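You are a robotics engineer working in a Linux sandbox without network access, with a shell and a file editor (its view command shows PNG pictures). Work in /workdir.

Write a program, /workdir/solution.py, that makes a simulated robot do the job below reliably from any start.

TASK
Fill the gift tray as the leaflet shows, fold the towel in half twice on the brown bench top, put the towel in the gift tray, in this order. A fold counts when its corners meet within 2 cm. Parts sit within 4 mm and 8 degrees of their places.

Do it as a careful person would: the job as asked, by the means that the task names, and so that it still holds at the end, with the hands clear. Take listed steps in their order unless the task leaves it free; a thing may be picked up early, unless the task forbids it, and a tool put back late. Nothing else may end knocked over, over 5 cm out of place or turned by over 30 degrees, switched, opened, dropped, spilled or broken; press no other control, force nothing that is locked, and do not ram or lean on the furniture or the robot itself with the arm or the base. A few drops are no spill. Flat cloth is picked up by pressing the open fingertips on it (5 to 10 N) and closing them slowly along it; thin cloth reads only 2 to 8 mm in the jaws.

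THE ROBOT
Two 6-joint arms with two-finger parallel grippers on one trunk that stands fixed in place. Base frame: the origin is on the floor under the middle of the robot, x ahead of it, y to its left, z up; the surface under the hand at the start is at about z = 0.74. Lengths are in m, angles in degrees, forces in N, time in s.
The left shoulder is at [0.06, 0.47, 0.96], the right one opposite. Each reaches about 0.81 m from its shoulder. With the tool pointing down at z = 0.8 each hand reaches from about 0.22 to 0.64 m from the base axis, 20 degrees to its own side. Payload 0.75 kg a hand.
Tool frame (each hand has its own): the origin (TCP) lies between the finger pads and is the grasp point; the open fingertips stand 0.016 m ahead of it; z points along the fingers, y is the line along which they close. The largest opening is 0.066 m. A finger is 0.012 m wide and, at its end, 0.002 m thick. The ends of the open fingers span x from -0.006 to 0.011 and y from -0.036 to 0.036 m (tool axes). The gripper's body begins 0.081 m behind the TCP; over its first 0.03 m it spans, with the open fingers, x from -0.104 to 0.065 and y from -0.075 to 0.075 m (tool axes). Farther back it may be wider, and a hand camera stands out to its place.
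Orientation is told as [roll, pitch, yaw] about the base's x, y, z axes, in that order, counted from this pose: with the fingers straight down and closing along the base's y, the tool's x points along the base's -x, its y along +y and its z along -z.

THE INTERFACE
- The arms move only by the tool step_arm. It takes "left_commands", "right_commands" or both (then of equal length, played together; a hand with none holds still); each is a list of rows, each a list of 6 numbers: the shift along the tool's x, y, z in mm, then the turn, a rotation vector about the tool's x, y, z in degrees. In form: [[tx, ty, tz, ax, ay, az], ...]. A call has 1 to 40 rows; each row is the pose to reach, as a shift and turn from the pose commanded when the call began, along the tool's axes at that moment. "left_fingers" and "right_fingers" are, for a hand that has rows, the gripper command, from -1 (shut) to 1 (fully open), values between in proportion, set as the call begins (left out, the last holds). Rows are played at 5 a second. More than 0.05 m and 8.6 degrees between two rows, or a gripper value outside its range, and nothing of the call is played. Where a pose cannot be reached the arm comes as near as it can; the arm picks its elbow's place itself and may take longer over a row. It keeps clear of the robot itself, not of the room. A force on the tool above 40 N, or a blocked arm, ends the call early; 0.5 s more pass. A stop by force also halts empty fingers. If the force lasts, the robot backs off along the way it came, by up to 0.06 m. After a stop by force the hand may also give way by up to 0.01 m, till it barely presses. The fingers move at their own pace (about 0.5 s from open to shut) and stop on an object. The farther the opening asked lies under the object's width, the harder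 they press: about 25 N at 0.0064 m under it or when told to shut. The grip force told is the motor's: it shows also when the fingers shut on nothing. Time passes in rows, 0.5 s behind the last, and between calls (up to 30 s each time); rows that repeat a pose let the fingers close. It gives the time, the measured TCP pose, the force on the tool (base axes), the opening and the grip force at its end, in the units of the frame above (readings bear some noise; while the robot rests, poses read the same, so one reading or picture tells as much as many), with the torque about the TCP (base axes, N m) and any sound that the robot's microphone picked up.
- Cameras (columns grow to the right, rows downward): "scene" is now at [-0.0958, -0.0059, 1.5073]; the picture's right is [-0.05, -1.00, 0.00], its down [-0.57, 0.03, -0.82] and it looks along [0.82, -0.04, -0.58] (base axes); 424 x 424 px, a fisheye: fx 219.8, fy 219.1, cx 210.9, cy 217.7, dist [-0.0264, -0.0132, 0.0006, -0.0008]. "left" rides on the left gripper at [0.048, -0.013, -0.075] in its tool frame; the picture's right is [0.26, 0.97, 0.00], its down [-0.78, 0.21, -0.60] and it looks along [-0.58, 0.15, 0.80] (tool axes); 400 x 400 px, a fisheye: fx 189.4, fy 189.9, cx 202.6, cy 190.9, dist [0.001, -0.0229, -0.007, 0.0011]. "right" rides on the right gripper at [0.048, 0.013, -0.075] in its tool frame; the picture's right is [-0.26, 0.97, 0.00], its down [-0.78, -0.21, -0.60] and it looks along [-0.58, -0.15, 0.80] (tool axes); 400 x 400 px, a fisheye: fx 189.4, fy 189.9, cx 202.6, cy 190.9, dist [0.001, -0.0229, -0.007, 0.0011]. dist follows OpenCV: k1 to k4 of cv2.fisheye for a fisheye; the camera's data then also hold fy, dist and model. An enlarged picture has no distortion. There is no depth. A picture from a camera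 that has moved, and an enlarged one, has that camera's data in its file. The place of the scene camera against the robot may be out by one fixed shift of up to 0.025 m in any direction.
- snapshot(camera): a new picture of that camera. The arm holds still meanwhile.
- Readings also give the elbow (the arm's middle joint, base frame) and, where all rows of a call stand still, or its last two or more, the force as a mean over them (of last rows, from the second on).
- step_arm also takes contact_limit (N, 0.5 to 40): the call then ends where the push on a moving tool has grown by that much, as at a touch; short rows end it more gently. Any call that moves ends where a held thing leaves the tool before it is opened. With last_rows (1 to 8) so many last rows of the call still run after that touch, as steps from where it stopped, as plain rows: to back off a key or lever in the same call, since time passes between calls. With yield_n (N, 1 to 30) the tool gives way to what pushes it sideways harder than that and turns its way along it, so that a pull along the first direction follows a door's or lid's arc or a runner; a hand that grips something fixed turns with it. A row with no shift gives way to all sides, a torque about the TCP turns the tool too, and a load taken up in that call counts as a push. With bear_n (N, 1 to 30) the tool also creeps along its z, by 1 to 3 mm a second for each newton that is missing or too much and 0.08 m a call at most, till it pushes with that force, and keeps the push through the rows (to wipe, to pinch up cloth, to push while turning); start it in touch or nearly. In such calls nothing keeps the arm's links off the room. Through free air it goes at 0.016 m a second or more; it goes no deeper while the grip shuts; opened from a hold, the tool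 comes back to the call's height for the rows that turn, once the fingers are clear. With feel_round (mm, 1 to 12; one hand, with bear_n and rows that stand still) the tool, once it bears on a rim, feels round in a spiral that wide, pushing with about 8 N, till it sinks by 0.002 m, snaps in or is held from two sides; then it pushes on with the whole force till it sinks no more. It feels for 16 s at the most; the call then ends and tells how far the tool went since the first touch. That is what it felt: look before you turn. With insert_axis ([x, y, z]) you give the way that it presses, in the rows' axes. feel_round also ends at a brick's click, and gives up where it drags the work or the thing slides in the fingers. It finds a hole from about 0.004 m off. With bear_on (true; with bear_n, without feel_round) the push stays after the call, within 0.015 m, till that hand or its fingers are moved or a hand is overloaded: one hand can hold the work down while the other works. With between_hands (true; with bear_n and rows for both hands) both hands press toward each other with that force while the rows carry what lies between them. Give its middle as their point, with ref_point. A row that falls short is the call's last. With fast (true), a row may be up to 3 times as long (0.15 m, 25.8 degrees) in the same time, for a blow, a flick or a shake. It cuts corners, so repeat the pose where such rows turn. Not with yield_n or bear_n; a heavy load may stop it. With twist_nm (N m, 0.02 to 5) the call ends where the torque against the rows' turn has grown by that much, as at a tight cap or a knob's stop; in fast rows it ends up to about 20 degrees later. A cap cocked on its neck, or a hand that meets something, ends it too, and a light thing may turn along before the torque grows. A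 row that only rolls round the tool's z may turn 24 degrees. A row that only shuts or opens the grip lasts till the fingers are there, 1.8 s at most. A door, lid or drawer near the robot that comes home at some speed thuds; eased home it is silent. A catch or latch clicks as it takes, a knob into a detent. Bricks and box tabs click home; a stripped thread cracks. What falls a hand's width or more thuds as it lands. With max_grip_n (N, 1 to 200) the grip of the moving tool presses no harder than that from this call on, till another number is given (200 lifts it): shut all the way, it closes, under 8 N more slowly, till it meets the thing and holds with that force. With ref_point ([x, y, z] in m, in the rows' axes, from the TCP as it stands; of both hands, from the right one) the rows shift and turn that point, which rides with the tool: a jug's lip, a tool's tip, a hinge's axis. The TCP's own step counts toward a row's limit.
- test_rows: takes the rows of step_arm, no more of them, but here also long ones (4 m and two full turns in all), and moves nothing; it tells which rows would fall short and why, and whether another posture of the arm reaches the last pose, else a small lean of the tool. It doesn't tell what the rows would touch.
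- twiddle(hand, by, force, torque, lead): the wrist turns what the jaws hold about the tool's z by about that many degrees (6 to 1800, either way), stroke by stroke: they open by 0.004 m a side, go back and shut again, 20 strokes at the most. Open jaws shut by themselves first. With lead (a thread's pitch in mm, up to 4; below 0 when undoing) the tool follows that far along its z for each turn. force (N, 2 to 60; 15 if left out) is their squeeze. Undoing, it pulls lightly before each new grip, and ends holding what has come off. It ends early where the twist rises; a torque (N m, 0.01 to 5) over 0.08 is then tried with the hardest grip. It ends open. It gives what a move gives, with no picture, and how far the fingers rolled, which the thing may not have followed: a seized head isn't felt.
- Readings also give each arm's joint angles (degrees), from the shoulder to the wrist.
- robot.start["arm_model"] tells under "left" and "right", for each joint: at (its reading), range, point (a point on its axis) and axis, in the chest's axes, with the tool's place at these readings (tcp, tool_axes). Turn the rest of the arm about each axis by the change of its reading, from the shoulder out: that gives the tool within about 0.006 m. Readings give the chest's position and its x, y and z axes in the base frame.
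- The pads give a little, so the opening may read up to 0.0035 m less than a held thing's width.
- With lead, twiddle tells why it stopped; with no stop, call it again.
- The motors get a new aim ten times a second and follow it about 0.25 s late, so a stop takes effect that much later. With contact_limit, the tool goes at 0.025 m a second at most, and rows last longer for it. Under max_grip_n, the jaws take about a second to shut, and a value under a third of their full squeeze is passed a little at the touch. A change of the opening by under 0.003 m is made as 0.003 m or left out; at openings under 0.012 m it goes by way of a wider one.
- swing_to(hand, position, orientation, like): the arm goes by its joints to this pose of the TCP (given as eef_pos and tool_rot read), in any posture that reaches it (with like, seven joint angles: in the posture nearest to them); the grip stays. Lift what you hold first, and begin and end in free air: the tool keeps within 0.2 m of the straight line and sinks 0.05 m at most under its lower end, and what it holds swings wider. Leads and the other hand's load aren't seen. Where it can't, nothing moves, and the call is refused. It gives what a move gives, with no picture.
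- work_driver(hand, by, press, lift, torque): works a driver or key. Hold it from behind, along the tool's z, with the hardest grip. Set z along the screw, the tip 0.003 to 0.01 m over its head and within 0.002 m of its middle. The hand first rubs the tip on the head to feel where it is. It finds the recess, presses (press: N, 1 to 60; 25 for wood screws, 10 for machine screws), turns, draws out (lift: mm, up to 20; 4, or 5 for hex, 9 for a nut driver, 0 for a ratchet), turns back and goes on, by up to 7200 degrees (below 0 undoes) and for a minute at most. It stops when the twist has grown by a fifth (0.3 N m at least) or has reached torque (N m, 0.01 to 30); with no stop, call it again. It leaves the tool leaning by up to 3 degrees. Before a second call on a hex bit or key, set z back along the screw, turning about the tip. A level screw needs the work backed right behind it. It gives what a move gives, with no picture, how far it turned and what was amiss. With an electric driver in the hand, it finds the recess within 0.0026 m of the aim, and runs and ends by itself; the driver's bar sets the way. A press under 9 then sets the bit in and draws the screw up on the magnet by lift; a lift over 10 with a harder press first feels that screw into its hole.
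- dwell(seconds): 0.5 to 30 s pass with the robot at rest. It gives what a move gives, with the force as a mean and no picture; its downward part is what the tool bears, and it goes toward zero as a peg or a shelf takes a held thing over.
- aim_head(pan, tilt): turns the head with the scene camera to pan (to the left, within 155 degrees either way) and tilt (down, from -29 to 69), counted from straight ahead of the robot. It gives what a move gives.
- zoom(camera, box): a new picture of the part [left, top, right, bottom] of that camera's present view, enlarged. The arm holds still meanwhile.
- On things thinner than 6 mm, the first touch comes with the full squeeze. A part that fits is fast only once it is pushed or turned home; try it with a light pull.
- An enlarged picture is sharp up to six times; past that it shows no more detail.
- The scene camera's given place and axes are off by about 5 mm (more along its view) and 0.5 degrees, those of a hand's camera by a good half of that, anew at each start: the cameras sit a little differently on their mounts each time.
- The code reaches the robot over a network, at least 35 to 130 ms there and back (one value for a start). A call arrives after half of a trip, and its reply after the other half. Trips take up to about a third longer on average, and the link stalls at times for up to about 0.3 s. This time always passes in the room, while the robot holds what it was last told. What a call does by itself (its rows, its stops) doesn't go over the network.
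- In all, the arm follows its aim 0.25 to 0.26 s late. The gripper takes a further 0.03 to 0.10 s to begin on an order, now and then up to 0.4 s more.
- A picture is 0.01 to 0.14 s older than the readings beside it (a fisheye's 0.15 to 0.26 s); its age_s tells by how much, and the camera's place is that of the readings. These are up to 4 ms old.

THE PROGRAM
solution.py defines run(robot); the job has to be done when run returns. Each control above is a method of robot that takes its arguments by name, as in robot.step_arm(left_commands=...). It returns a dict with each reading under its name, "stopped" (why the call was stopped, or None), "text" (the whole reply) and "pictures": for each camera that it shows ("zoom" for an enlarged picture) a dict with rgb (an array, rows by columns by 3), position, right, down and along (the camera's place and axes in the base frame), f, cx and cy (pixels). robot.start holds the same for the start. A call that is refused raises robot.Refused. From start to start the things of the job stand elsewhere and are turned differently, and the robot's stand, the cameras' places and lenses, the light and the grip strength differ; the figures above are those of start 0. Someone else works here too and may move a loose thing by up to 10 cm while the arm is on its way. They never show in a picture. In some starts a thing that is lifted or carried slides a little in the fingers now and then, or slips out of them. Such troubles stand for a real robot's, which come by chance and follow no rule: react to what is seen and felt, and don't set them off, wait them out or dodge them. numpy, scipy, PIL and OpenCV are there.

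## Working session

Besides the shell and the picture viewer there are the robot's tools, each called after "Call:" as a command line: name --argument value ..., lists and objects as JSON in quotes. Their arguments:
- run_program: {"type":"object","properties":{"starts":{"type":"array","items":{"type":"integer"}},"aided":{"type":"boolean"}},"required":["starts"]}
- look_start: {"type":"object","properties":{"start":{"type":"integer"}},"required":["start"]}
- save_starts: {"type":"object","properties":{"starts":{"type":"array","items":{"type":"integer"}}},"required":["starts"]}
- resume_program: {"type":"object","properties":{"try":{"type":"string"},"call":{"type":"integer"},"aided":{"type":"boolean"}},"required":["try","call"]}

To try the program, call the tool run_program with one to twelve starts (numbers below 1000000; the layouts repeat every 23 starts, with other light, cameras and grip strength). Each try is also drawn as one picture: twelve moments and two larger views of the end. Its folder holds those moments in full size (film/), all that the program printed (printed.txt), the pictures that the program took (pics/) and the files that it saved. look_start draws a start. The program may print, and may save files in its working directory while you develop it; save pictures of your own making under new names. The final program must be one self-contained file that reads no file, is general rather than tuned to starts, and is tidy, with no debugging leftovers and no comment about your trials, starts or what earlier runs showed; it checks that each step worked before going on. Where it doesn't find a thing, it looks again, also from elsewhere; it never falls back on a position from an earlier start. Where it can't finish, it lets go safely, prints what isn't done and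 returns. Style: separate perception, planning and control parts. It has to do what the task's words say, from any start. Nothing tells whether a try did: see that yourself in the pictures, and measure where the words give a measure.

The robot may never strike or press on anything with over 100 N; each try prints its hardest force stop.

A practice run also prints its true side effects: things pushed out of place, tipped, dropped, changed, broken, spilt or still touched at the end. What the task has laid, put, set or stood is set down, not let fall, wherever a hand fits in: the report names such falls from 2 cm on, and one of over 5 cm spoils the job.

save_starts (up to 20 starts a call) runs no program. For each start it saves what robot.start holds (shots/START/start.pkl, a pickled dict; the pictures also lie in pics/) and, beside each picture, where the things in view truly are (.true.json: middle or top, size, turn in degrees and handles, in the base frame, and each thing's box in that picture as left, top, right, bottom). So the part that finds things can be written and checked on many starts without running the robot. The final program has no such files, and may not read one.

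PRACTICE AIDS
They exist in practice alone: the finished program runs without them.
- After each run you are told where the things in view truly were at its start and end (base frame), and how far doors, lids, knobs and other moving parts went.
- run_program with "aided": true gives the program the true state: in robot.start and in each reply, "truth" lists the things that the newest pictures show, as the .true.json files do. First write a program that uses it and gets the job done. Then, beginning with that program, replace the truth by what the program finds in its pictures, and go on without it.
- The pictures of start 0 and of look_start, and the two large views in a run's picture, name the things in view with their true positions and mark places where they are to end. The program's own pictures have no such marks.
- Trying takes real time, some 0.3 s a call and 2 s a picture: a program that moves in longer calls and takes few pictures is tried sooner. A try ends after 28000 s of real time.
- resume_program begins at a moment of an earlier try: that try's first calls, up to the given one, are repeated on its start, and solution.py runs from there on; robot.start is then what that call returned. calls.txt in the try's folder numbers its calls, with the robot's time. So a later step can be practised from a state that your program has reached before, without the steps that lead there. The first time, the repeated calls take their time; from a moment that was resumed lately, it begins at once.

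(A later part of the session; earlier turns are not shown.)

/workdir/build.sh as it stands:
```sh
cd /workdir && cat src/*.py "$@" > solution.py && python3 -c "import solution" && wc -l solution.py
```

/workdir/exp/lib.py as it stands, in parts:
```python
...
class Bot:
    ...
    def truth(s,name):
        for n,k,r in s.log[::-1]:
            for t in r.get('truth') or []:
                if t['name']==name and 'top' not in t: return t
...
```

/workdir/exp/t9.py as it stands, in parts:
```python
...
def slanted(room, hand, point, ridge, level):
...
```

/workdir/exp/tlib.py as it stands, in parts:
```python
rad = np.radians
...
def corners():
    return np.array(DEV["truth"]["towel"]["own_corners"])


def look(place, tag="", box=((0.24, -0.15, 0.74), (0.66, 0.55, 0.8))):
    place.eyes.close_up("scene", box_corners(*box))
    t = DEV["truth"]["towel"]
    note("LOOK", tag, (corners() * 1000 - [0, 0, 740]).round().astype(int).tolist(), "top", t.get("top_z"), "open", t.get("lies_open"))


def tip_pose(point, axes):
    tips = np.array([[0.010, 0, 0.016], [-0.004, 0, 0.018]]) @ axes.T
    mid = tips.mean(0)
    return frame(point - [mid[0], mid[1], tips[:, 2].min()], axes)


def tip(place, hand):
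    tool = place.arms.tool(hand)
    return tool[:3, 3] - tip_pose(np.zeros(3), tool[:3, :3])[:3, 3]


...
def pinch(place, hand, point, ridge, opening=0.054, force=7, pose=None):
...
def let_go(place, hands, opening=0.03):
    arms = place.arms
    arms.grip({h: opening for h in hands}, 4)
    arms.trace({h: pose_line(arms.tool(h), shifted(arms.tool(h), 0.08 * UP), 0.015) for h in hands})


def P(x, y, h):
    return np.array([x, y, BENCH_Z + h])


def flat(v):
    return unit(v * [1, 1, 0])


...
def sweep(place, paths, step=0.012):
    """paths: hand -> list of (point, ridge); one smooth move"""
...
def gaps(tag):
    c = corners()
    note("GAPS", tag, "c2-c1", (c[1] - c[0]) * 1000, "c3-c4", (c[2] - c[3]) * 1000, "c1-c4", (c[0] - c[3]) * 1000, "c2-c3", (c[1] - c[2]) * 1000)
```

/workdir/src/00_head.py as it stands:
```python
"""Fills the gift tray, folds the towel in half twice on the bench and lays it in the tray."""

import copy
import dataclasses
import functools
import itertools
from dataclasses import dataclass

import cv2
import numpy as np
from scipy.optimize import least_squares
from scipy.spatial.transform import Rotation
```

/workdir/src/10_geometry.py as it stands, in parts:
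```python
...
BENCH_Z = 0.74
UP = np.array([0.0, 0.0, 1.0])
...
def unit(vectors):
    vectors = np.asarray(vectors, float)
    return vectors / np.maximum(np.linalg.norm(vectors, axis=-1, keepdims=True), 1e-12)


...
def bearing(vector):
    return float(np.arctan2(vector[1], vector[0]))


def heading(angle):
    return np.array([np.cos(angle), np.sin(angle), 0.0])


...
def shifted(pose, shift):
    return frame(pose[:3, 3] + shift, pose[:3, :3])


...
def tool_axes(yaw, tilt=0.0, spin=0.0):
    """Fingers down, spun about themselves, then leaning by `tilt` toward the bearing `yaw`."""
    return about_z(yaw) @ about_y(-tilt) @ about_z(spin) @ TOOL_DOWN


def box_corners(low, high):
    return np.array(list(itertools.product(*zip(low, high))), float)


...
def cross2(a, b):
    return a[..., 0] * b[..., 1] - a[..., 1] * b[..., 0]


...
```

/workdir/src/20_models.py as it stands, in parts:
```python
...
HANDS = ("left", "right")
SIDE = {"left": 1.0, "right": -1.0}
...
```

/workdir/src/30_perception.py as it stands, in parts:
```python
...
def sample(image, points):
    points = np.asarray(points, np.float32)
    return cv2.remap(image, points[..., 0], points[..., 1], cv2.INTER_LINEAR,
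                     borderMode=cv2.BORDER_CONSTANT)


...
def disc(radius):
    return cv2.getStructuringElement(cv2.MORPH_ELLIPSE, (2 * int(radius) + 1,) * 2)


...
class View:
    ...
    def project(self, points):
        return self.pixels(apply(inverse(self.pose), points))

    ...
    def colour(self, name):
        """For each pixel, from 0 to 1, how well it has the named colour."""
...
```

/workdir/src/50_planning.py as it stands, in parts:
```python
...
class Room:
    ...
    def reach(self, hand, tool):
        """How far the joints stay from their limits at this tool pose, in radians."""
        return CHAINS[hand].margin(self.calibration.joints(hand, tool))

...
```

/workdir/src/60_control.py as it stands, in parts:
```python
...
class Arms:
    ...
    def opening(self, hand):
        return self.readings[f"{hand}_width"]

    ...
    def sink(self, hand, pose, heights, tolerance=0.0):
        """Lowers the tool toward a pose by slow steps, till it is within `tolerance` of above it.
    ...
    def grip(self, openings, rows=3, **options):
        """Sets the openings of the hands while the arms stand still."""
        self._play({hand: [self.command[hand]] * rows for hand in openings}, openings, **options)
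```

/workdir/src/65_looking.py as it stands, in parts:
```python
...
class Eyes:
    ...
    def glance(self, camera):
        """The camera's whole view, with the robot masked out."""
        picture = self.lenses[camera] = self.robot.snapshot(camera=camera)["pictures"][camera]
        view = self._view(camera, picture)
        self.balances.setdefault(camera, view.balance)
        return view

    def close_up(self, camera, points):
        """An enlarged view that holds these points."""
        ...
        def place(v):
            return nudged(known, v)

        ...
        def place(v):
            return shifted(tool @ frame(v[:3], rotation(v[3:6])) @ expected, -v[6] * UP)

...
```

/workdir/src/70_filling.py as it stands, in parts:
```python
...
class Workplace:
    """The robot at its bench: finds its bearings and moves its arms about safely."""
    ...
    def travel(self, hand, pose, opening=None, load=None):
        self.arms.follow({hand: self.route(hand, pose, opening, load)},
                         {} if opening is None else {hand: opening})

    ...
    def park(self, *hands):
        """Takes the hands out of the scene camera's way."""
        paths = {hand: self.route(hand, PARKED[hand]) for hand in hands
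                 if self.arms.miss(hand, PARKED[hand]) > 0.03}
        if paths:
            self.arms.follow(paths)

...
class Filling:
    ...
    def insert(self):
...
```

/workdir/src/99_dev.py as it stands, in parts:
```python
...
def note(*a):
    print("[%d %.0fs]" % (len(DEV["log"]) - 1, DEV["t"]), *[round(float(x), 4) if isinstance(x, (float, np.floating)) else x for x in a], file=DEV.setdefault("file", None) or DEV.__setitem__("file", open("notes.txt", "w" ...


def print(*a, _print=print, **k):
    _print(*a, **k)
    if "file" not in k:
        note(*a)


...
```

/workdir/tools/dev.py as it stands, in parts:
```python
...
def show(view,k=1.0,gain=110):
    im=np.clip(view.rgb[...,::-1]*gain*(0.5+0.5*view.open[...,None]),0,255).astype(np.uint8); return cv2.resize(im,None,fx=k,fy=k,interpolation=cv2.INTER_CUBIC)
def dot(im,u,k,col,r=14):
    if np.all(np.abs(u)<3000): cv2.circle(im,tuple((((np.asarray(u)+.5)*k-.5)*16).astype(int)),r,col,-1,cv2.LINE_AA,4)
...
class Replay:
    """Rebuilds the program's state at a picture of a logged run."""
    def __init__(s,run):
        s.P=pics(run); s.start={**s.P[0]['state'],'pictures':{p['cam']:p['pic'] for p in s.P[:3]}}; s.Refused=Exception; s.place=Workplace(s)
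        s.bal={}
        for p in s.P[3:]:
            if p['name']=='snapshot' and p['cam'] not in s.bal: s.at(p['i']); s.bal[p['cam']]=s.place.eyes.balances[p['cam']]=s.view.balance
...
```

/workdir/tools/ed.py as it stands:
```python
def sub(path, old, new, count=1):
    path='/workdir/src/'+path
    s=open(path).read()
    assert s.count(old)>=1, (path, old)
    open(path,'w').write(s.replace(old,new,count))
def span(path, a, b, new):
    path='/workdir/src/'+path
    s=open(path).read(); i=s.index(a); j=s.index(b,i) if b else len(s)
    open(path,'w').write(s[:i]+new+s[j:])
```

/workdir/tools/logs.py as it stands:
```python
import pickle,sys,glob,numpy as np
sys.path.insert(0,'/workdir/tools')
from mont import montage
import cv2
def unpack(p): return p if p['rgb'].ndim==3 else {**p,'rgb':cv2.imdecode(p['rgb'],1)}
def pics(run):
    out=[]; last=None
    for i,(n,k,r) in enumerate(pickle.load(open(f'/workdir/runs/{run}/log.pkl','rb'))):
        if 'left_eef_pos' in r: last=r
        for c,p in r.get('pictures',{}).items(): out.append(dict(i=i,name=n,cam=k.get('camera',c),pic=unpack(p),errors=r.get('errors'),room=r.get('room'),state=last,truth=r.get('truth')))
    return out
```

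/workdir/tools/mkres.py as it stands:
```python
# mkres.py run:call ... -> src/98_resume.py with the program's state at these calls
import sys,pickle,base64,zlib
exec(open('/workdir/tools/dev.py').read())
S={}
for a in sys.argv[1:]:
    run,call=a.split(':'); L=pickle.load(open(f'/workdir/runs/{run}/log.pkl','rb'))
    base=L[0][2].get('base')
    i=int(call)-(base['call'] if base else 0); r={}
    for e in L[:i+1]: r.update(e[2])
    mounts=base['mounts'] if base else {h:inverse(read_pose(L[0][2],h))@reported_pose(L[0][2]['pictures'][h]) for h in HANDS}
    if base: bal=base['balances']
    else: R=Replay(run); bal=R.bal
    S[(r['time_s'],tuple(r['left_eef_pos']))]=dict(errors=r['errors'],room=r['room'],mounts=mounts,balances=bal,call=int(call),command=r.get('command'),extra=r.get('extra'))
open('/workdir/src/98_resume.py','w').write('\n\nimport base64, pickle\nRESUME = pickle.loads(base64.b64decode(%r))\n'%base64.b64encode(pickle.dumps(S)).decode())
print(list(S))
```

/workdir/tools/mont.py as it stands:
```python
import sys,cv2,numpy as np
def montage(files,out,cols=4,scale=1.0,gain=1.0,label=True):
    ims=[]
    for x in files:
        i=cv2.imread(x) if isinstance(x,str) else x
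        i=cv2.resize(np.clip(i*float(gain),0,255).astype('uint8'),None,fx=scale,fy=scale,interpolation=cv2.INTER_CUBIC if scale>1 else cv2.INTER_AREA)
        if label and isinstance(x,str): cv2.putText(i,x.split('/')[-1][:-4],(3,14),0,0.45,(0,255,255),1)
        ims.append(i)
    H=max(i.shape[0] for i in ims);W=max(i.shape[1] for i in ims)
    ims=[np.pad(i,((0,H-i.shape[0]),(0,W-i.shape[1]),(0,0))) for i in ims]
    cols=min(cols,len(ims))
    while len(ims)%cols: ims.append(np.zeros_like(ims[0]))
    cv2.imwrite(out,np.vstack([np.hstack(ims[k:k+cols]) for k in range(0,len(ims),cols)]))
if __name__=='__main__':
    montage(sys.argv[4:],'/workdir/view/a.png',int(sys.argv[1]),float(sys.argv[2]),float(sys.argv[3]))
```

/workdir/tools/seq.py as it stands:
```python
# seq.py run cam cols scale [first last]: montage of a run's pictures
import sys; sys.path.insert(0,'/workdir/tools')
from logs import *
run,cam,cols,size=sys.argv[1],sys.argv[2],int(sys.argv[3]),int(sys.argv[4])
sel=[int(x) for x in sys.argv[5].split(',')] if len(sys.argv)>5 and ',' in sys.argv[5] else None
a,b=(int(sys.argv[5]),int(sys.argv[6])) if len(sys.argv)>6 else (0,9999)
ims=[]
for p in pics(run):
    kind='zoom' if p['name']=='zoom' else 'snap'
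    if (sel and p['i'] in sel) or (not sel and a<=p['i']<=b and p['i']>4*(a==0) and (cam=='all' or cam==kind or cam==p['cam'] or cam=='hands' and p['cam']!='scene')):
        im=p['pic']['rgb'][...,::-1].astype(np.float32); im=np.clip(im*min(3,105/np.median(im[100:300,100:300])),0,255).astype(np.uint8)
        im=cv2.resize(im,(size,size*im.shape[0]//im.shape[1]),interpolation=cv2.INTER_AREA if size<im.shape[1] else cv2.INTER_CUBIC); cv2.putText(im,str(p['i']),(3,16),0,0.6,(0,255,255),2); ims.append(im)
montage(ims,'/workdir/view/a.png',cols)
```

View /workdir/view/a.png

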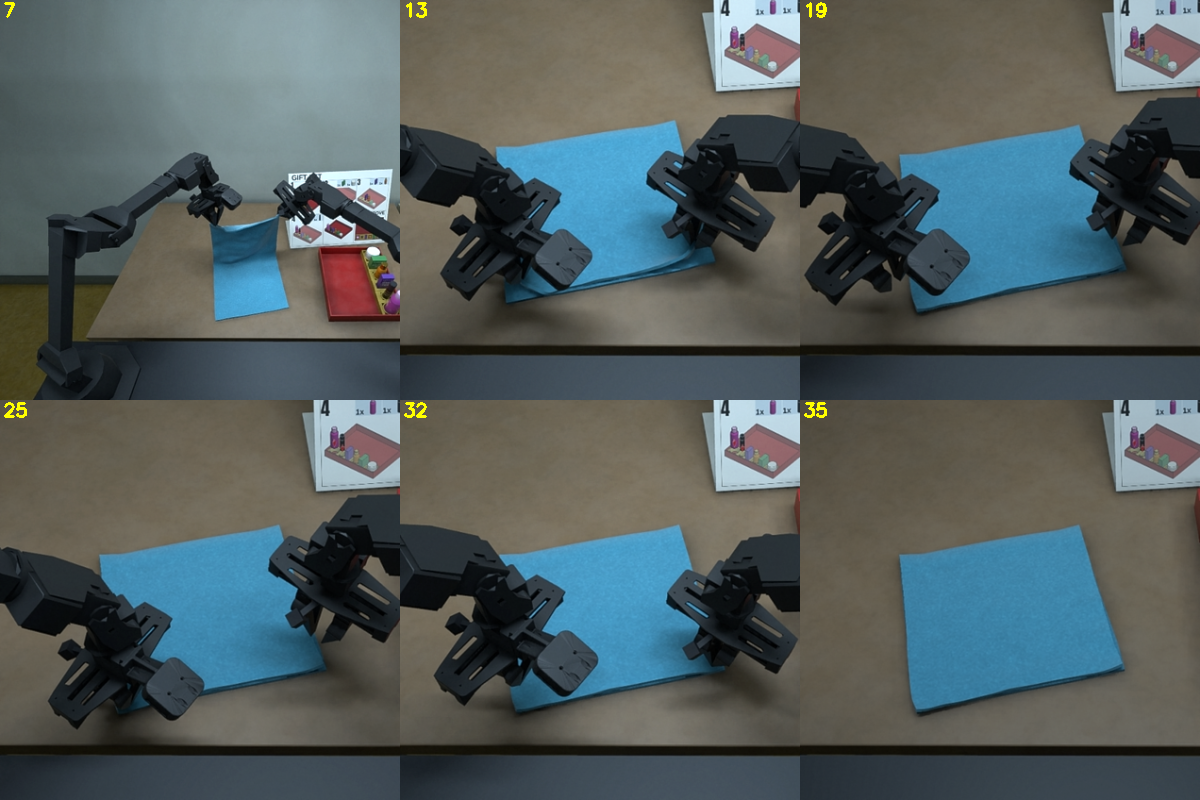

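```bash
cd /workdir && python3 - <<'E'
import sys; sys.path.insert(0,'tools')
from ed import *
sub('tools/dev.py',"""        s.P=pics(run); s.start={**s.P[0]['state'],'pictures':{p['cam']:p['pic'] for p in s.P[:3]}}; s.Refused=Exception; s.place=Workplace(s)
        s.bal={}
""","""        s.P=pics(run); s.start={**s.P[0]['state'],'pictures':{p['cam']:p['pic'] for p in s.P if p['i']<=3*('base' in s.P[0]['state'])}}; s.Refused=Exception; s.place=Workplace(s)
        s.bal={}
        base=s.P[0]['state'].get('base')
        if base:
            s.place.calibration.mounts=base['mounts']; s.bal=dict(base['balances']); s.place.eyes.balances=dict(s.bal); return
""")
E
cat > src/37_cloth.py <<'E'


# ======================================================================================
# Perception: the towel
# ======================================================================================

TOWEL_WIDTH, TOWEL_LENGTH = 0.252, 0.495


@dataclass
class Line:
    """A straight stretch of an outline, with the cloth on its left."""
    point: np.ndarray
    way: np.ndarray

    @property
    def inward(self):
        return np.cross(UP, self.way)

    def crossing(self, other):
        return self.point + self.way * cross2(other.point - self.point, other.way) / cross2(self.way, other.way)


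def fit_line(points, way):
    """The line through most of the points that runs roughly along `way`."""
    weights = np.ones(len(points))
    for softness in (0.006, 0.003, 0.002, 0.002):
        line = Line(weights @ points / weights.sum(), way)
        along, across = (points - line.point) @ way, (points - line.point) @ line.inward
        slope = (weights * along) @ across / ((weights * along) @ along + 1e-9)
        way = unit(way + slope * line.inward)
        weights = 1.0 / (1.0 + ((across - slope * along) / softness) ** 2)
    return Line(line.point, way)


class Outline:
    """The towel's outline on the bench, counter-clockwise, as a view shows it."""

    CELL, STEP = 0.0015, 0.002
    LOW, HIGH = np.array([0.10, -0.55]), np.array([0.95, 0.85])

    def __init__(self, view, height=0.004):
        xs, ys = (np.arange(low, high, self.CELL) for low, high in zip(self.LOW, self.HIGH))
        grid = np.stack(np.broadcast_arrays(xs, ys[:, None], BENCH_Z + height), -1).astype(np.float32)
        at = view.project(grid)
        seen = np.uint8(sample(view.open, at) > 0.99)
        cloth = np.uint8(sample(view.colour("blue"), at) > 0.3) * seen
        cloth = cv2.morphologyEx(cv2.morphologyEx(cloth, cv2.MORPH_OPEN, disc(1)), cv2.MORPH_CLOSE, disc(2))
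        contours = cv2.findContours(cloth, cv2.RETR_EXTERNAL, cv2.CHAIN_APPROX_NONE)[0]
        contour = max(contours, key=cv2.contourArea, default=np.zeros((1, 1, 2), np.int32))
        self.area = cv2.contourArea(contour) * self.CELL ** 2
        cells = contour[::-1 if cv2.contourArea(contour, True) < 0 else 1, 0].astype(float)
        cells = gaussian_filter1d(cells, 1.5, axis=0, mode="wrap")
        marks = np.r_[0.0, np.cumsum(np.linalg.norm(np.roll(cells, -1, axis=0) - cells, axis=1))]
        steps = np.arange(0.0, marks[-1] + 1e-9, self.STEP / self.CELL)
        cells = np.array([np.interp(steps, marks, np.r_[column, column[0]]) for column in cells.T]).T
        self.points = np.c_[self.LOW + cells * self.CELL, np.full(len(cells), BENCH_Z)]
        self.sure = sample(cv2.erode(seen, disc(3)), cells[None])[0] > 0

    def side(self, start, end, reach=0.015):
        """The line of the outline that runs near the way between two points, or None."""
        guess = Line((start + end) / 2, unit((end - start) * [1.0, 1.0, 0.0]))
        ways = unit(np.roll(self.points, -3, axis=0) - np.roll(self.points, 3, axis=0))
        offsets = self.points - guess.point
        near = (self.sure & (np.abs(offsets @ guess.way) < np.linalg.norm(end - start) / 2)
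                & (np.abs(offsets @ guess.inward) < reach) & (ways @ guess.way > 0.85))
        return fit_line(self.points[near], guess.way) if near.sum() >= 6 else None

    def quadrangle(self):
        """The four corners of a towel that lies as a rectangle, or None."""
        box = cv2.boxPoints(cv2.minAreaRect(np.float32(self.points[:, :2])))
        box = np.c_[box, np.full(4, BENCH_Z)]
        sides = [self.side(a + 0.1 * (b - a), b + 0.1 * (a - b), 0.03)
                 for a, b in zip(box, np.roll(box, -1, axis=0))]
        if any(side is None for side in sides):
            return None
        return np.array([sides[index - 1].crossing(side) for index, side in enumerate(sides)])
E
sed -i 's/^from scipy.optimize import least_squares/from scipy.ndimage import gaussian_filter1d\nfrom scipy.optimize import least_squares/' src/00_head.py
cat > /tmp/a.py <<'E'
exec(open('/workdir/tools/dev.py').read())
def plan_image(view,z=0.744,k=0.001,box=(0.15,0.75,-0.2,0.6)):
    xs=np.arange(box[1],box[0],-k); ys=np.arange(box[3],box[2],-k)
    g=np.stack(np.broadcast_arrays(xs[:,None],ys,z),-1)
    return sample(show(view),view.project(g)), lambda p: np.array([(box[3]-p[1])/k,(box[1]-p[0])/k])
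ims=[]
for run,i in (('025_start2',35),('025_start2',9)):
    R=Replay(run); v=R.at(i); t=time.process_time(); o=Outline(v); print(time.process_time()-t,o.area); q=o.quadrangle(); print(q*1000, np.array(R.truth['towel']['own_corners'])*1000)
    im,f=plan_image(v,box=(0.2,0.65,-0.15,0.35),k=0.0008)
    for p,s in zip(o.points[::2],o.sure[::2]): dot(im,f(p),1,(0,255,0) if s else (0,0,255))
    for p in R.truth['towel']['own_corners']: dot(im,f(p),1,(255,0,255),40)
    if q is not None:
        for p in q: dot(im,f(p),1,(0,255,255),40)
    ims.append(im)
print(R.truth['towel'])
montage(ims,'/workdir/view/a.png',2)
E
python3 /tmp/a.py
```

```text
Traceback (most recent call last):
  File "<stdin>", line 3, in <module>
  File "/workdir/tools/ed.py", line 3, in sub
    s=open(path).read()
      ~~~~^^^^^^
FileNotFoundError: [Errno 2] No such file or directory: '/workdir/src/tools/dev.py'
Traceback (most recent call last):
  File "/tmp/a.py", line 8, in <module>
    R=Replay(run); v=R.at(i); t=time.process_time(); o=Outline(v); print(time.process_time()-t,o.area); q=o.quadrangle(); print(q*1000, np.array(R.truth['towel']['own_corners'])*1000)
  File "<string>", line 29, in __init__
  File "<string>", line 2038, in _logged_init
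  File "<string>", line 1702, in __init__
KeyError: 'right'
```

View /workdir/view/a.png

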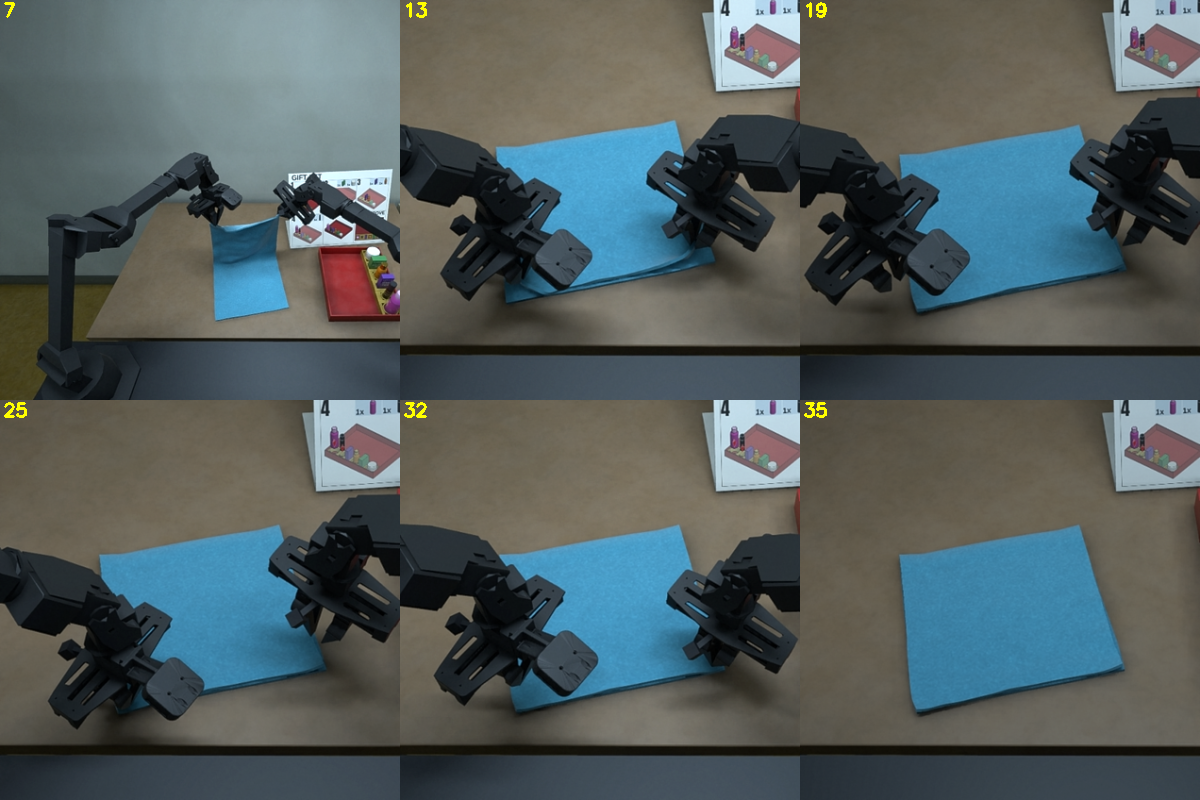

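```bash
cd /workdir && cat tools/ed.py && python3 - <<'E'
import sys; sys.path.insert(0,'tools')
from ed import *
sub('../tools/dev.py',"""        s.P=pics(run); s.start={**s.P[0]['state'],'pictures':{p['cam']:p['pic'] for p in s.P[:3]}}; s.Refused=Exception; s.place=Workplace(s)
        s.bal={}
""","""        s.P=pics(run); s.start={**s.P[0]['state'],'pictures':{p['cam']:p['pic'] for p in s.P if p['i']<=3*('base' in s.P[0]['state'])}}; s.Refused=Exception; s.place=Workplace(s)
        s.bal={}
        base=s.P[0]['state'].get('base')
        if base:
            s.place.calibration.mounts=base['mounts']; s.bal=dict(base['balances']); s.place.eyes.balances=dict(s.bal); return
""")
E
python3 /tmp/a.py
```

```text
def sub(path, old, new, count=1):
    path='/workdir/src/'+path
    s=open(path).read()
    assert s.count(old)>=1, (path, old)
    open(path,'w').write(s.replace(old,new,count))
def span(path, a, b, new):
    path='/workdir/src/'+path
    s=open(path).read(); i=s.index(a); j=s.index(b,i) if b else len(s)
    open(path,'w').write(s[:i]+new+s[j:])
0.048847769000000096 0.06427125
[[269.1 208.9 740. ]
 [326.7 -46.3 740. ]
 [568.1  13.  740. ]
 [507.9 264.8 740. ]] [[269. 205. 743.]
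 [328. -43. 743.]
 [329. -40. 754.]
 [266. 204. 754.]]
0.02751485999999992 0.053298
[[289.9 223.6 740. ]
 [340.  -29.8 740. ]
 [609.6  21.7 740. ]
 [545.6 273.  740. ]] [[290. 224. 743.]
 [343. -27. 743.]
 [448.   5. 843.]
 [395. 221. 846.]]
{'name': 'towel', 'centre': [0.455, 0.126, 0.759], 'corners': [[0.29, 0.224, 0.743], [0.343, -0.027, 0.743], [0.591, 0.02, 0.76], [0.55, 0.274, 0.753]], 'top_z': 0.846, 'own_corners': [[0.29, 0.224, 0.743], [0.343, -0.027, 0.743], [0.448, 0.005, 0.843], [0.395, 0.221, 0.846]], 'lies_open': 0.55}
```

View /workdir/view/a.png

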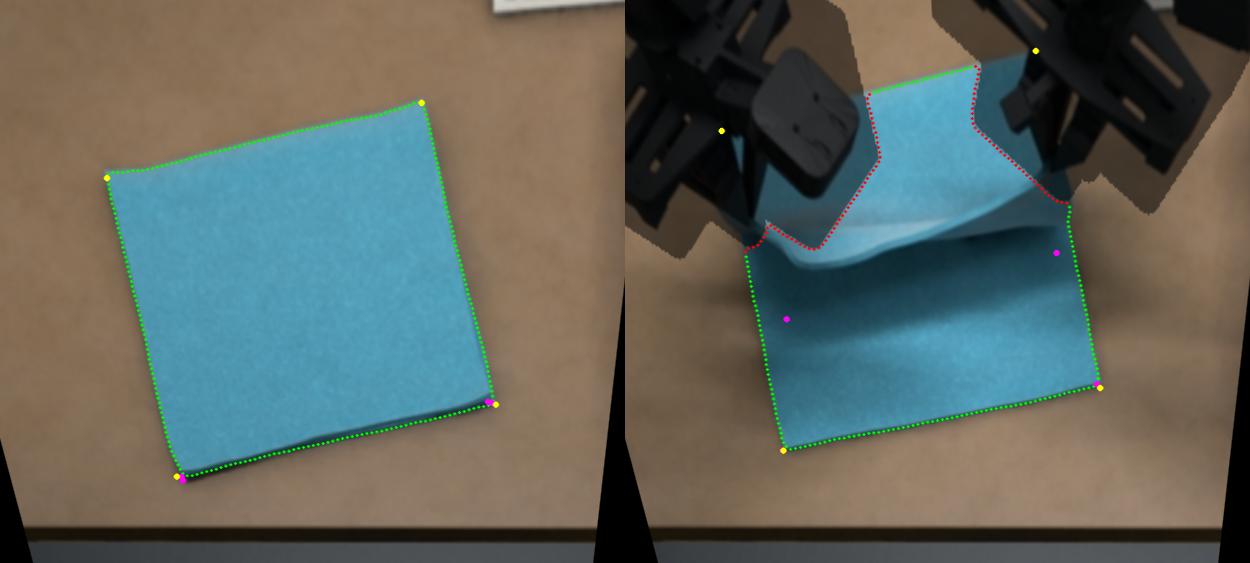

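```bash
cd /workdir && python3 tools/mkres.py 010_start2:188 010_start3:229 010_start5:297 010_start7:213 025_start2:250 && cat > exp/t11.py <<'E'


def outline(place, height=0.004, box=LOW):
    o = Outline(place.eyes.close_up("scene", box_corners(*box)), height)
    note("truth", (corners() * 1000 - [0, 0, 740]).round().astype(int).tolist())
    return o


def experiment(place):
    q = outline(place).quadrangle()
    q = np.roll(q, -np.argmin((q + np.roll(q, -1, axis=0))[:, 0]), axis=0)
    near, far = (q[0] + q[1]) / 2, (q[2] + q[3]) / 2
    v = unit(far - near)
    pr, pl = near + 0.02 * v + 0.006 * UP, far - 0.04 * v + 0.006 * UP
    note(q * 1000, pr * 1000, pl * 1000)
    pinch(place, "left", pl, bearing(v), 0.06)
    place.eyes.glance("left")
    outline(place)
    pinch(place, "right", pr, bearing(v), 0.06)
    place.eyes.glance("right")
    outline(place)
    half = np.linalg.norm(pl - pr) / 2 - 0.001
    m = (pl + pr) / 2

    def go(*way):
        sweep(place, {h: [(P(x, y, z) + SIDE[h] * half * heading(rad(t)), rad(t)) for x, y, z, t in way] for h in HANDS})

    t0 = np.degrees(bearing(v))
    go((m[0], m[1], 0.06, t0), (m[0], m[1], 0.125, t0))
    outline(place)
    go((0.38, 0.08, 0.135, 45), (0.31, 0.08, 0.135, 90))
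    look(place, "hanging", LOW)
    gaps("hanging")
    go((0.32, 0.08, 0.1, 90), (0.35, 0.08, 0.085, 90), (0.38, 0.08, 0.05, 90))
    look(place, "half", LOW)
    go((0.41, 0.08, 0.022, 90), (0.43, 0.08, 0.012, 90))
    look(place, "down", LOW)
    gaps("down")
    let_go(place, HANDS, 0.04)
    place.park(*HANDS)
    look(place, "fold 2", LOW)
    gaps("fold 2")
E
sh build.sh exp/tlib.py exp/t9.py exp/t11.py
```

```text
[(337.5, (0.2749, 0.6204, 1.0614)), (431.6, (0.2724, 0.6219, 1.0633)), (501.7, (0.2756, 0.617, 1.0601)), (389.3, (0.2799, 0.6187, 1.0605)), (455.6, (0.2818, 0.6195, 1.0603))]
2355 solution.py
```

Call:
resume_program --try "025_start2" --call 250 --aided true

```text
start 2: the program ran to its end; ended at 531 s after 36 calls; force stops 0; side effects: none; picture: runs/026_start2/film.png
truly, at the start (base frame, m): gift tray middle [0.449, -0.286, 0.76], turned 91.0 degrees; hair mask jar middle [0.4, -0.053, 0.765], turned 105.0 degrees; shampoo bar box middle [0.33, -0.08, 0.775], turned -94.0 degrees; hair oil bottle middle [0.508, -0.047, 0.785], turned -54.0 degrees; hair tie box middle [0.509, 0.024, 0.78], turned 73.0 degrees; hair mist bottle middle [0.579, -0.033, 0.789], turned -60.0 degrees; conditioner bottle middle [0.283, 0.023, 0.799], turned -172.0 degrees; towel middle [0.404, 0.303, 0.757], its own corners [[0.321, 0.422, 0.743], [0.415, 0.323, 0.743], [0.549, 0.191, 0.743], [0.3, 0.17, 0.743]], 36% lying open; brown bench top top [0.605, 0.02, 0.74], turned -90.0 degrees; gift tray top [0.449, -0.253, 0.744], turned 91.0 degrees
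truly, at the end (base frame, m): gift tray middle [0.451, -0.285, 0.76], turned 91.0 degrees; hair mask jar middle [0.575, -0.372, 0.769], turned 90.0 degrees; shampoo bar box middle [0.518, -0.372, 0.779], turned -89.0 degrees; hair oil bottle middle [0.47, -0.373, 0.789], turned -100.0 degrees; hair tie box middle [0.423, -0.374, 0.784], turned 91.0 degrees; hair mist bottle middle [0.378, -0.374, 0.793], turned -134.0 degrees; conditioner bottle middle [0.325, -0.375, 0.803], turned 144.0 degrees; towel middle [0.377, 0.085, 0.753], its own corners [[0.321, -0.04, 0.76], [0.337, -0.019, 0.743], [0.342, -0.021, 0.743], [0.324, -0.036, 0.771]], 27% lying open; brown bench top top [0.605, 0.02, 0.74], turned -90.0 degrees; gift tray top [0.451, -0.252, 0.744], turned 91.0 degrees; sun fluid box middle [0.535, -0.82, 0.789], turned -75.0 degrees; wide lock lid middle [0.45, -0.895, 0.757], turned -99.0 degrees
```

```bash
cd /workdir && r=$(ls runs | tail -1); grep -v sink runs/$r/notes.txt; python3 tools/seq.py $r all 4 350
```

```text
[5 456s] truth [[269, 205, 3], [328, -43, 3], [329, -40, 14], [266, 204, 14]]
[5 456s] [[268.9 208.8 740. ]
 [326.8 -46.3 740. ]
 [568.1  13.  740. ]
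 [507.9 264.8 740. ]] [317.3  85.9 746. ] [499.1 129.5 746. ]
[11 475s] pinched left reach 17.0299 tilt 15.0 width 0.009 [ 1.1 -0.7  5.6] [ 2.3 -1.2  5.9]
[14 476s] truth [[279, 209, 3], [337, -43, 3], [340, -40, 12], [278, 208, 14]]
[21 498s] pinched right reach 9.3903 tilt 30.0 width 0.0104 [1.7 5.3 8.3] [2.  8.3 8.4]
[24 499s] truth [[277, 173, 3], [333, -33, 3], [329, -21, 12], [276, 171, 14]]
[25 504s] at [(19, 0.0083, [495, 128, 123]), (12, 0.0094, [321, 82, 120])]
[26 504s] truth [[295, 75, 21], [319, 45, 3], [316, 51, 19], [291, 100, 28]]
[27 512s] at [(21, 0.0076, [309, 170, 133]), (20, 0.0076, [310, -13, 128])]
[28 512s] LOOK hanging [[311, -39, 33], [325, -23, 3], [324, -24, 28], [284, -36, 39]] top 0.893 open 0.11
[28 512s] GAPS hanging c2-c1 [ 14.  16. -30.] c3-c4 [ 40.  12. -11.] c1-c4 [27. -3. -6.] c2-c3 [  1.   1. -25.]
[29 515s] at [(31, 0.0076, [377, 171, 48]), (19, 0.0076, [377, -13, 47])]
[30 515s] LOOK half [[293, -40, 11], [332, -20, 3], [322, -24, 8], [290, -36, 23]] top 0.808 open 0.22
[31 518s] at [(28, 0.0079, [431, 169, 15]), (18, 0.0076, [424, -7, 14])]
[32 518s] LOOK down [[331, -37, 20], [338, -18, 3], [349, -19, 3], [333, -33, 30]] top 0.779 open 0.24
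[32 518s] GAPS down c2-c1 [  7.  19. -17.] c3-c4 [ 16.  14. -27.] c1-c4 [ -2.  -4. -10.] c2-c3 [-11.   1.   0.]
[36 531s] LOOK fold 2 [[321, -40, 20], [337, -19, 3], [342, -21, 3], [324, -36, 31]] top 0.774 open 0.27
[36 531s] GAPS fold 2 c2-c1 [ 16.  21. -17.] c3-c4 [ 18.  15. -28.] c1-c4 [ -3.  -4. -11.] c2-c3 [-5.  2.  0.]
[36 531s] real 235.8029 cpu 1.32
```

View /workdir/view/a.png

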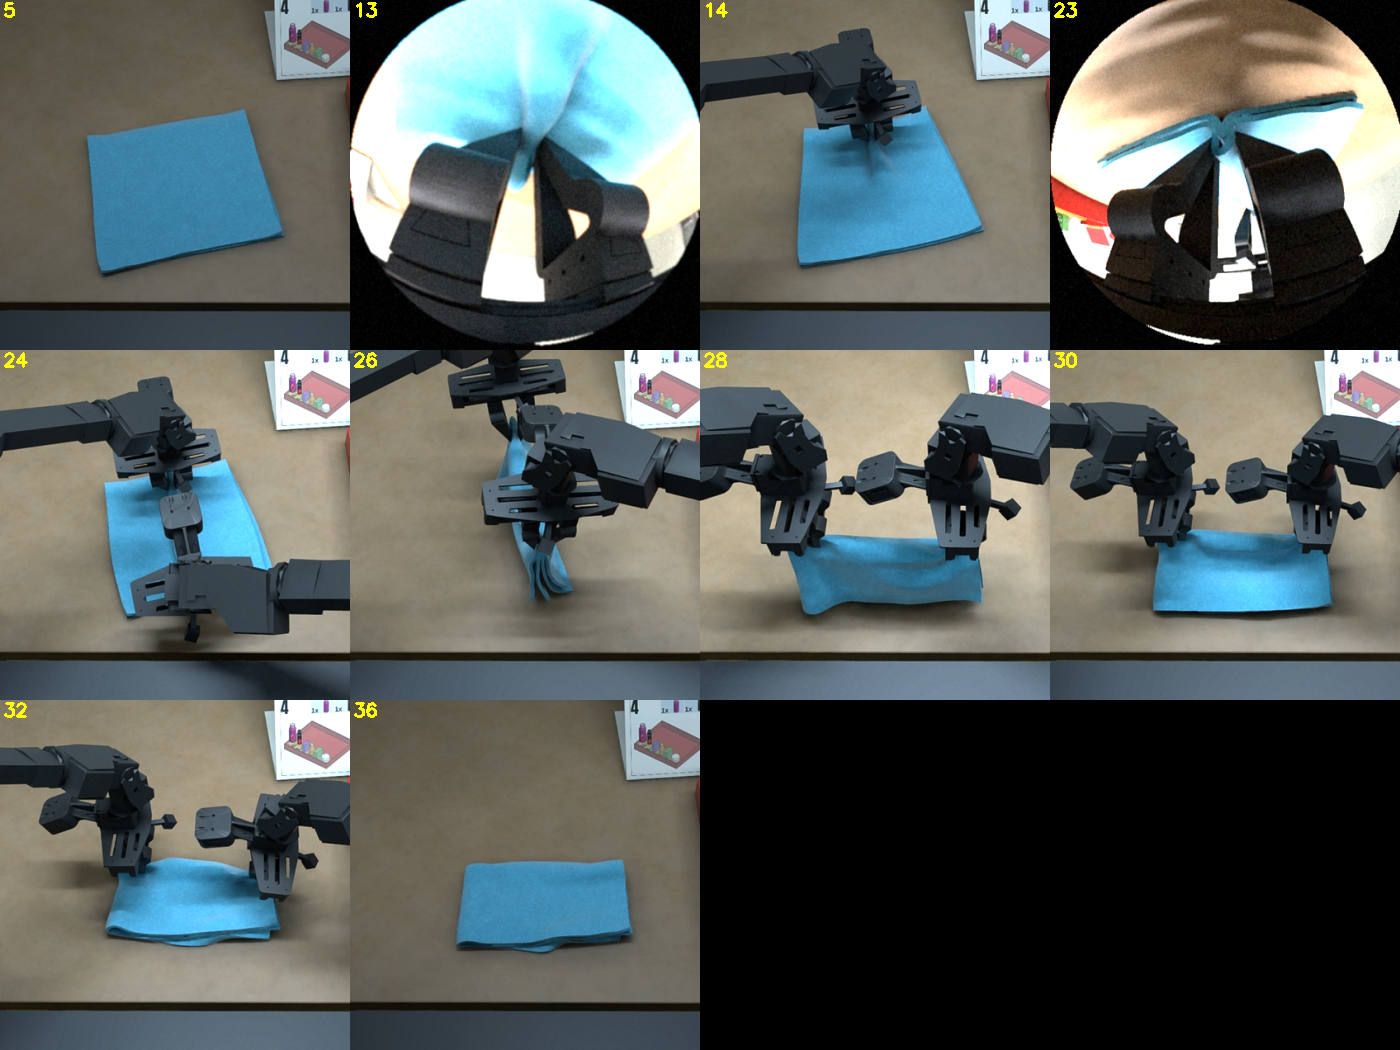

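```bash
cd /workdir && cat > exp/t12.py <<'E'


def seen(place, hand, tag):
    view = place.eyes.glance(hand)
    c = corners()
    u = flat(c[0] - c[1])
    t = tip(place, hand)
    note(tag, hand, "tip", (t - [0, 0, BENCH_Z]) * 1000, "left/right", ((c[0] - t) @ u * 1000).round(1), ((t - c[1]) @ u * 1000).round(1), "top", ((c[3] - t) @ u * 1000).round(1), ((t - c[2]) @ u * 1000).round(1), "w", place.arms.opening(hand), "F", np.array(place.arms.readings[hand + "_force"]))


def trial(place, hand, opening, force, lean=None):
    arms = place.arms
    c = corners()
    u = flat(c[0] - c[1]); v = np.cross(u, UP)
    point = (c[0] + c[1]) / 2 + 0.02 * v
    point[2] = BENCH_Z
    pose = slanted(place.room, hand, point, bearing(v), True) if lean is None else tip_pose(point, tool_axes(bearing(v), rad(lean)))
    note("TRIAL", hand, opening, force, "tilt", np.degrees(np.arccos(-pose[2, 2])), "reach", np.degrees(place.room.reach(hand, pose)))
    place.travel(hand, shifted(pose, 0.05 * UP), opening)
    arms.sink(hand, pose, (0.028, 0.018))
    seen(place, hand, "hover")
    arms.sink(hand, pose, (0.008,))
    down = (pose[:3, :3].T @ -UP).tolist()
    arms.grip({hand: opening}, 5, bear_n=force, insert_axis=down)
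    seen(place, hand, "down")
    arms.grip({hand: 0.0}, 7, bear_n=force, insert_axis=down, max_grip_n=40)
    seen(place, hand, "shut")
    arms.grip({hand: opening}, 5)
    seen(place, hand, "open")
    arms.line(hand, shifted(pose, 0.05 * UP), 0.015)


def experiment(place):
    look(place, "start", LOW)
    trial(place, "right", 0.06, 7)
    trial(place, "right", 0.045, 5)
    trial(place, "right", 0.035, 5)
    place.park("right")
    look(place, "", LOW)
    trial(place, "left", 0.06, 7)
    trial(place, "left", 0.045, 5)
    trial(place, "left", 0.035, 5)
    place.park("left")
    look(place, "", LOW)
E
sh build.sh exp/tlib.py exp/t9.py exp/t12.py
```

```text
2357 solution.py
```

Call:
resume_program --try "025_start2" --call 250 --aided true

```text
start 2: the program ran to its end; ended at 591 s after 83 calls; force stops 0; side effects: none; picture: runs/027_start2/film.png
truly, at the start (base frame, m): gift tray middle [0.449, -0.286, 0.76], turned 91.0 degrees; hair mask jar middle [0.4, -0.053, 0.765], turned 105.0 degrees; shampoo bar box middle [0.33, -0.08, 0.775], turned -94.0 degrees; hair oil bottle middle [0.508, -0.047, 0.785], turned -54.0 degrees; hair tie box middle [0.509, 0.024, 0.78], turned 73.0 degrees; hair mist bottle middle [0.579, -0.033, 0.789], turned -60.0 degrees; conditioner bottle middle [0.283, 0.023, 0.799], turned -172.0 degrees; towel middle [0.404, 0.303, 0.757], its own corners [[0.321, 0.422, 0.743], [0.415, 0.323, 0.743], [0.549, 0.191, 0.743], [0.3, 0.17, 0.743]], 36% lying open; brown bench top top [0.605, 0.02, 0.74], turned -90.0 degrees; gift tray top [0.449, -0.253, 0.744], turned 91.0 degrees
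truly, at the end (base frame, m): gift tray middle [0.451, -0.285, 0.76], turned 91.0 degrees; hair mask jar middle [0.575, -0.372, 0.769], turned 90.0 degrees; shampoo bar box middle [0.518, -0.372, 0.779], turned -89.0 degrees; hair oil bottle middle [0.47, -0.373, 0.789], turned -100.0 degrees; hair tie box middle [0.423, -0.374, 0.784], turned 91.0 degrees; hair mist bottle middle [0.378, -0.374, 0.793], turned -134.0 degrees; conditioner bottle middle [0.325, -0.375, 0.803], turned 144.0 degrees; towel middle [0.411, 0.105, 0.746], its own corners [[0.265, 0.188, 0.743], [0.335, -0.049, 0.743], [0.325, -0.036, 0.753], [0.266, 0.184, 0.755]], 50% lying open; brown bench top top [0.605, 0.02, 0.74], turned -90.0 degrees; gift tray top [0.451, -0.252, 0.744], turned 91.0 degrees; sun fluid box middle [0.535, -0.82, 0.789], turned -75.0 degrees; wide lock lid middle [0.45, -0.895, 0.757], turned -99.0 degrees
```

```bash
cd /workdir && r=$(ls runs | tail -1); grep -v sink runs/$r/notes.txt; sed -i 's|min(3,105/np.median(im\[100:300,100:300\]))|min(3,235/np.percentile(im[60:340,60:340],97))|' tools/seq.py; python3 tools/seq.py $r hands 6 260
```

```text
[5 456s] LOOK start [[269, 205, 3], [328, -43, 3], [329, -40, 14], [266, 204, 14]] top 0.754 open 0.52
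[5 456s] TRIAL right 0.06 7 tilt 30.0 reach 9.3709
[10 471s] hover right tip [317.4  86.9  15.6] left/right 126.1 128.8 top 125.8 126.2 w 0.0601 F [ -3.9 -14.4   3.7]
[13 475s] down right tip [319.3  89.8   8.6] left/right 122.7 130.0 top 122.2 127.1 w 0.0601 F [ -5.7 -17.1  10.2]
[15 478s] shut right tip [320.5  91.8   9.1] left/right 95.0 106.9 top 93.4 93.1 w 0.0086 F [ -6.2 -13.6  10.8]
[17 480s] open right tip [320.9  91.5   8.6] left/right 118.7 127.7 top 118.2 115.9 w 0.059 F [-3.5 -9.6  8.5]
[18 482s] TRIAL right 0.045 5 tilt 30.0 reach 9.1164
[22 488s] hover right tip [320.3  89.5  21.5] left/right 120.6 127.0 top 119.1 115.2 w 0.045 F [0.7 5.1 3.4]
[25 492s] down right tip [321.3  89.7   9. ] left/right 120.6 128.0 top 119.1 115.2 w 0.045 F [ -5.8 -15.6   8.8]
[27 495s] shut right tip [322.3  91.6   8.7] left/right 109.5 116.1 top 106.0 106.7 w 0.004 F [-0.6 -1.2  8.5]
[29 497s] open right tip [321.8  92.4   8.9] left/right 117.9 123.7 top 116.1 115.2 w 0.0443 F [ -4.5 -16.    7.8]
[30 499s] TRIAL right 0.035 5 tilt 30.0 reach 9.0624
[34 504s] hover right tip [316.8  87.6  16. ] left/right 121.4 121.4 top 119.7 112.7 w 0.0349 F [ -5.2 -17.1   4.6]
[37 508s] down right tip [317.8  90.7   9.1] left/right 119.3 124.2 top 117.6 115.5 w 0.0349 F [ -4.4 -17.9  10.1]
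[39 515s] shut right tip [317.8  93.8   8.9] left/right 110.3 118.0 top 107.6 107.2 w 0.0054 F [ -4.3 -10.    9.4]
[41 517s] open right tip [318.   94.4   8.7] left/right 117.4 122.3 top 114.7 112.7 w 0.0346 F [ -4.6 -14.7   8.9]
[45 529s] LOOK  [[270, 204, 3], [322, -32, 3], [318, -23, 12], [269, 202, 14]] top 0.761 open 0.5
[45 529s] TRIAL left 0.06 7 tilt 0.0 reach 28.2449
[49 541s] hover left tip [316.3  90.   17.2] left/right 121.3 120.4 top 119.6 110.7 w 0.0601 F [ 1.4 -2.5  3.7]
[52 545s] down left tip [317.2  88.7   5.5] left/right 122.0 121.1 top 119.3 111.4 w 0.0601 F [-4.4  6.6 12.2]
[54 548s] shut left tip [318.8  86.5   5.6] left/right 93.5 98.1 top 90.4 84.1 w 0.0079 F [-6.3  8.6 11.5]
[56 550s] open left tip [318.9  85.6   5.8] left/right 120.7 125.0 top 117.8 111.5 w 0.059 F [-2.4  3.6 10.2]
[57 552s] TRIAL left 0.045 5 tilt 0.0 reach 27.3253
[61 557s] hover left tip [318.3  84.4  17.5] left/right 123.6 124.0 top 120.7 110.5 w 0.0446 F [-0.8  0.1  5.2]
[64 561s] down left tip [318.5  83.8   5.6] left/right 124.3 123.4 top 121.6 109.8 w 0.0446 F [-5.4  8.7  9.4]
[66 564s] shut left tip [319.5  81.4   5.7] left/right 105.5 108.0 top 100.4 94.9 w 0.0104 F [-0.7 -0.2  9.2]
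[68 566s] open left tip [320.   81.3   5.7] left/right 124.1 125.0 top 119.0 112.3 w 0.0446 F [-3.4  5.5  9.1]
[69 568s] TRIAL left 0.035 5 tilt 0.0 reach 26.8948
[73 573s] hover left tip [319.1  80.6  17.9] left/right 125.6 124.5 top 120.5 111.8 w 0.0353 F [ 1.4 -2.6  5.3]
[76 577s] down left tip [320.1  80.3   6. ] left/right 125.2 123.9 top 121.0 111.3 w 0.0353 F [-5.7  8.1 10.5]
[78 580s] shut left tip [321.3  78.8   6.2] left/right 112.4 113.4 top 108.3 97.6 w 0.005 F [ 0.9 -0.8  8.9]
[80 582s] open left tip [321.3  78.6   6.2] left/right 119.8 126.0 top 115.7 110.1 w 0.0346 F [-3.9  6.   7.3]
[83 590s] LOOK  [[265, 188, 3], [335, -49, 3], [325, -36, 13], [266, 184, 15]] top 0.763 open 0.5
[83 590s] real 222.6837 cpu 1.5907
```

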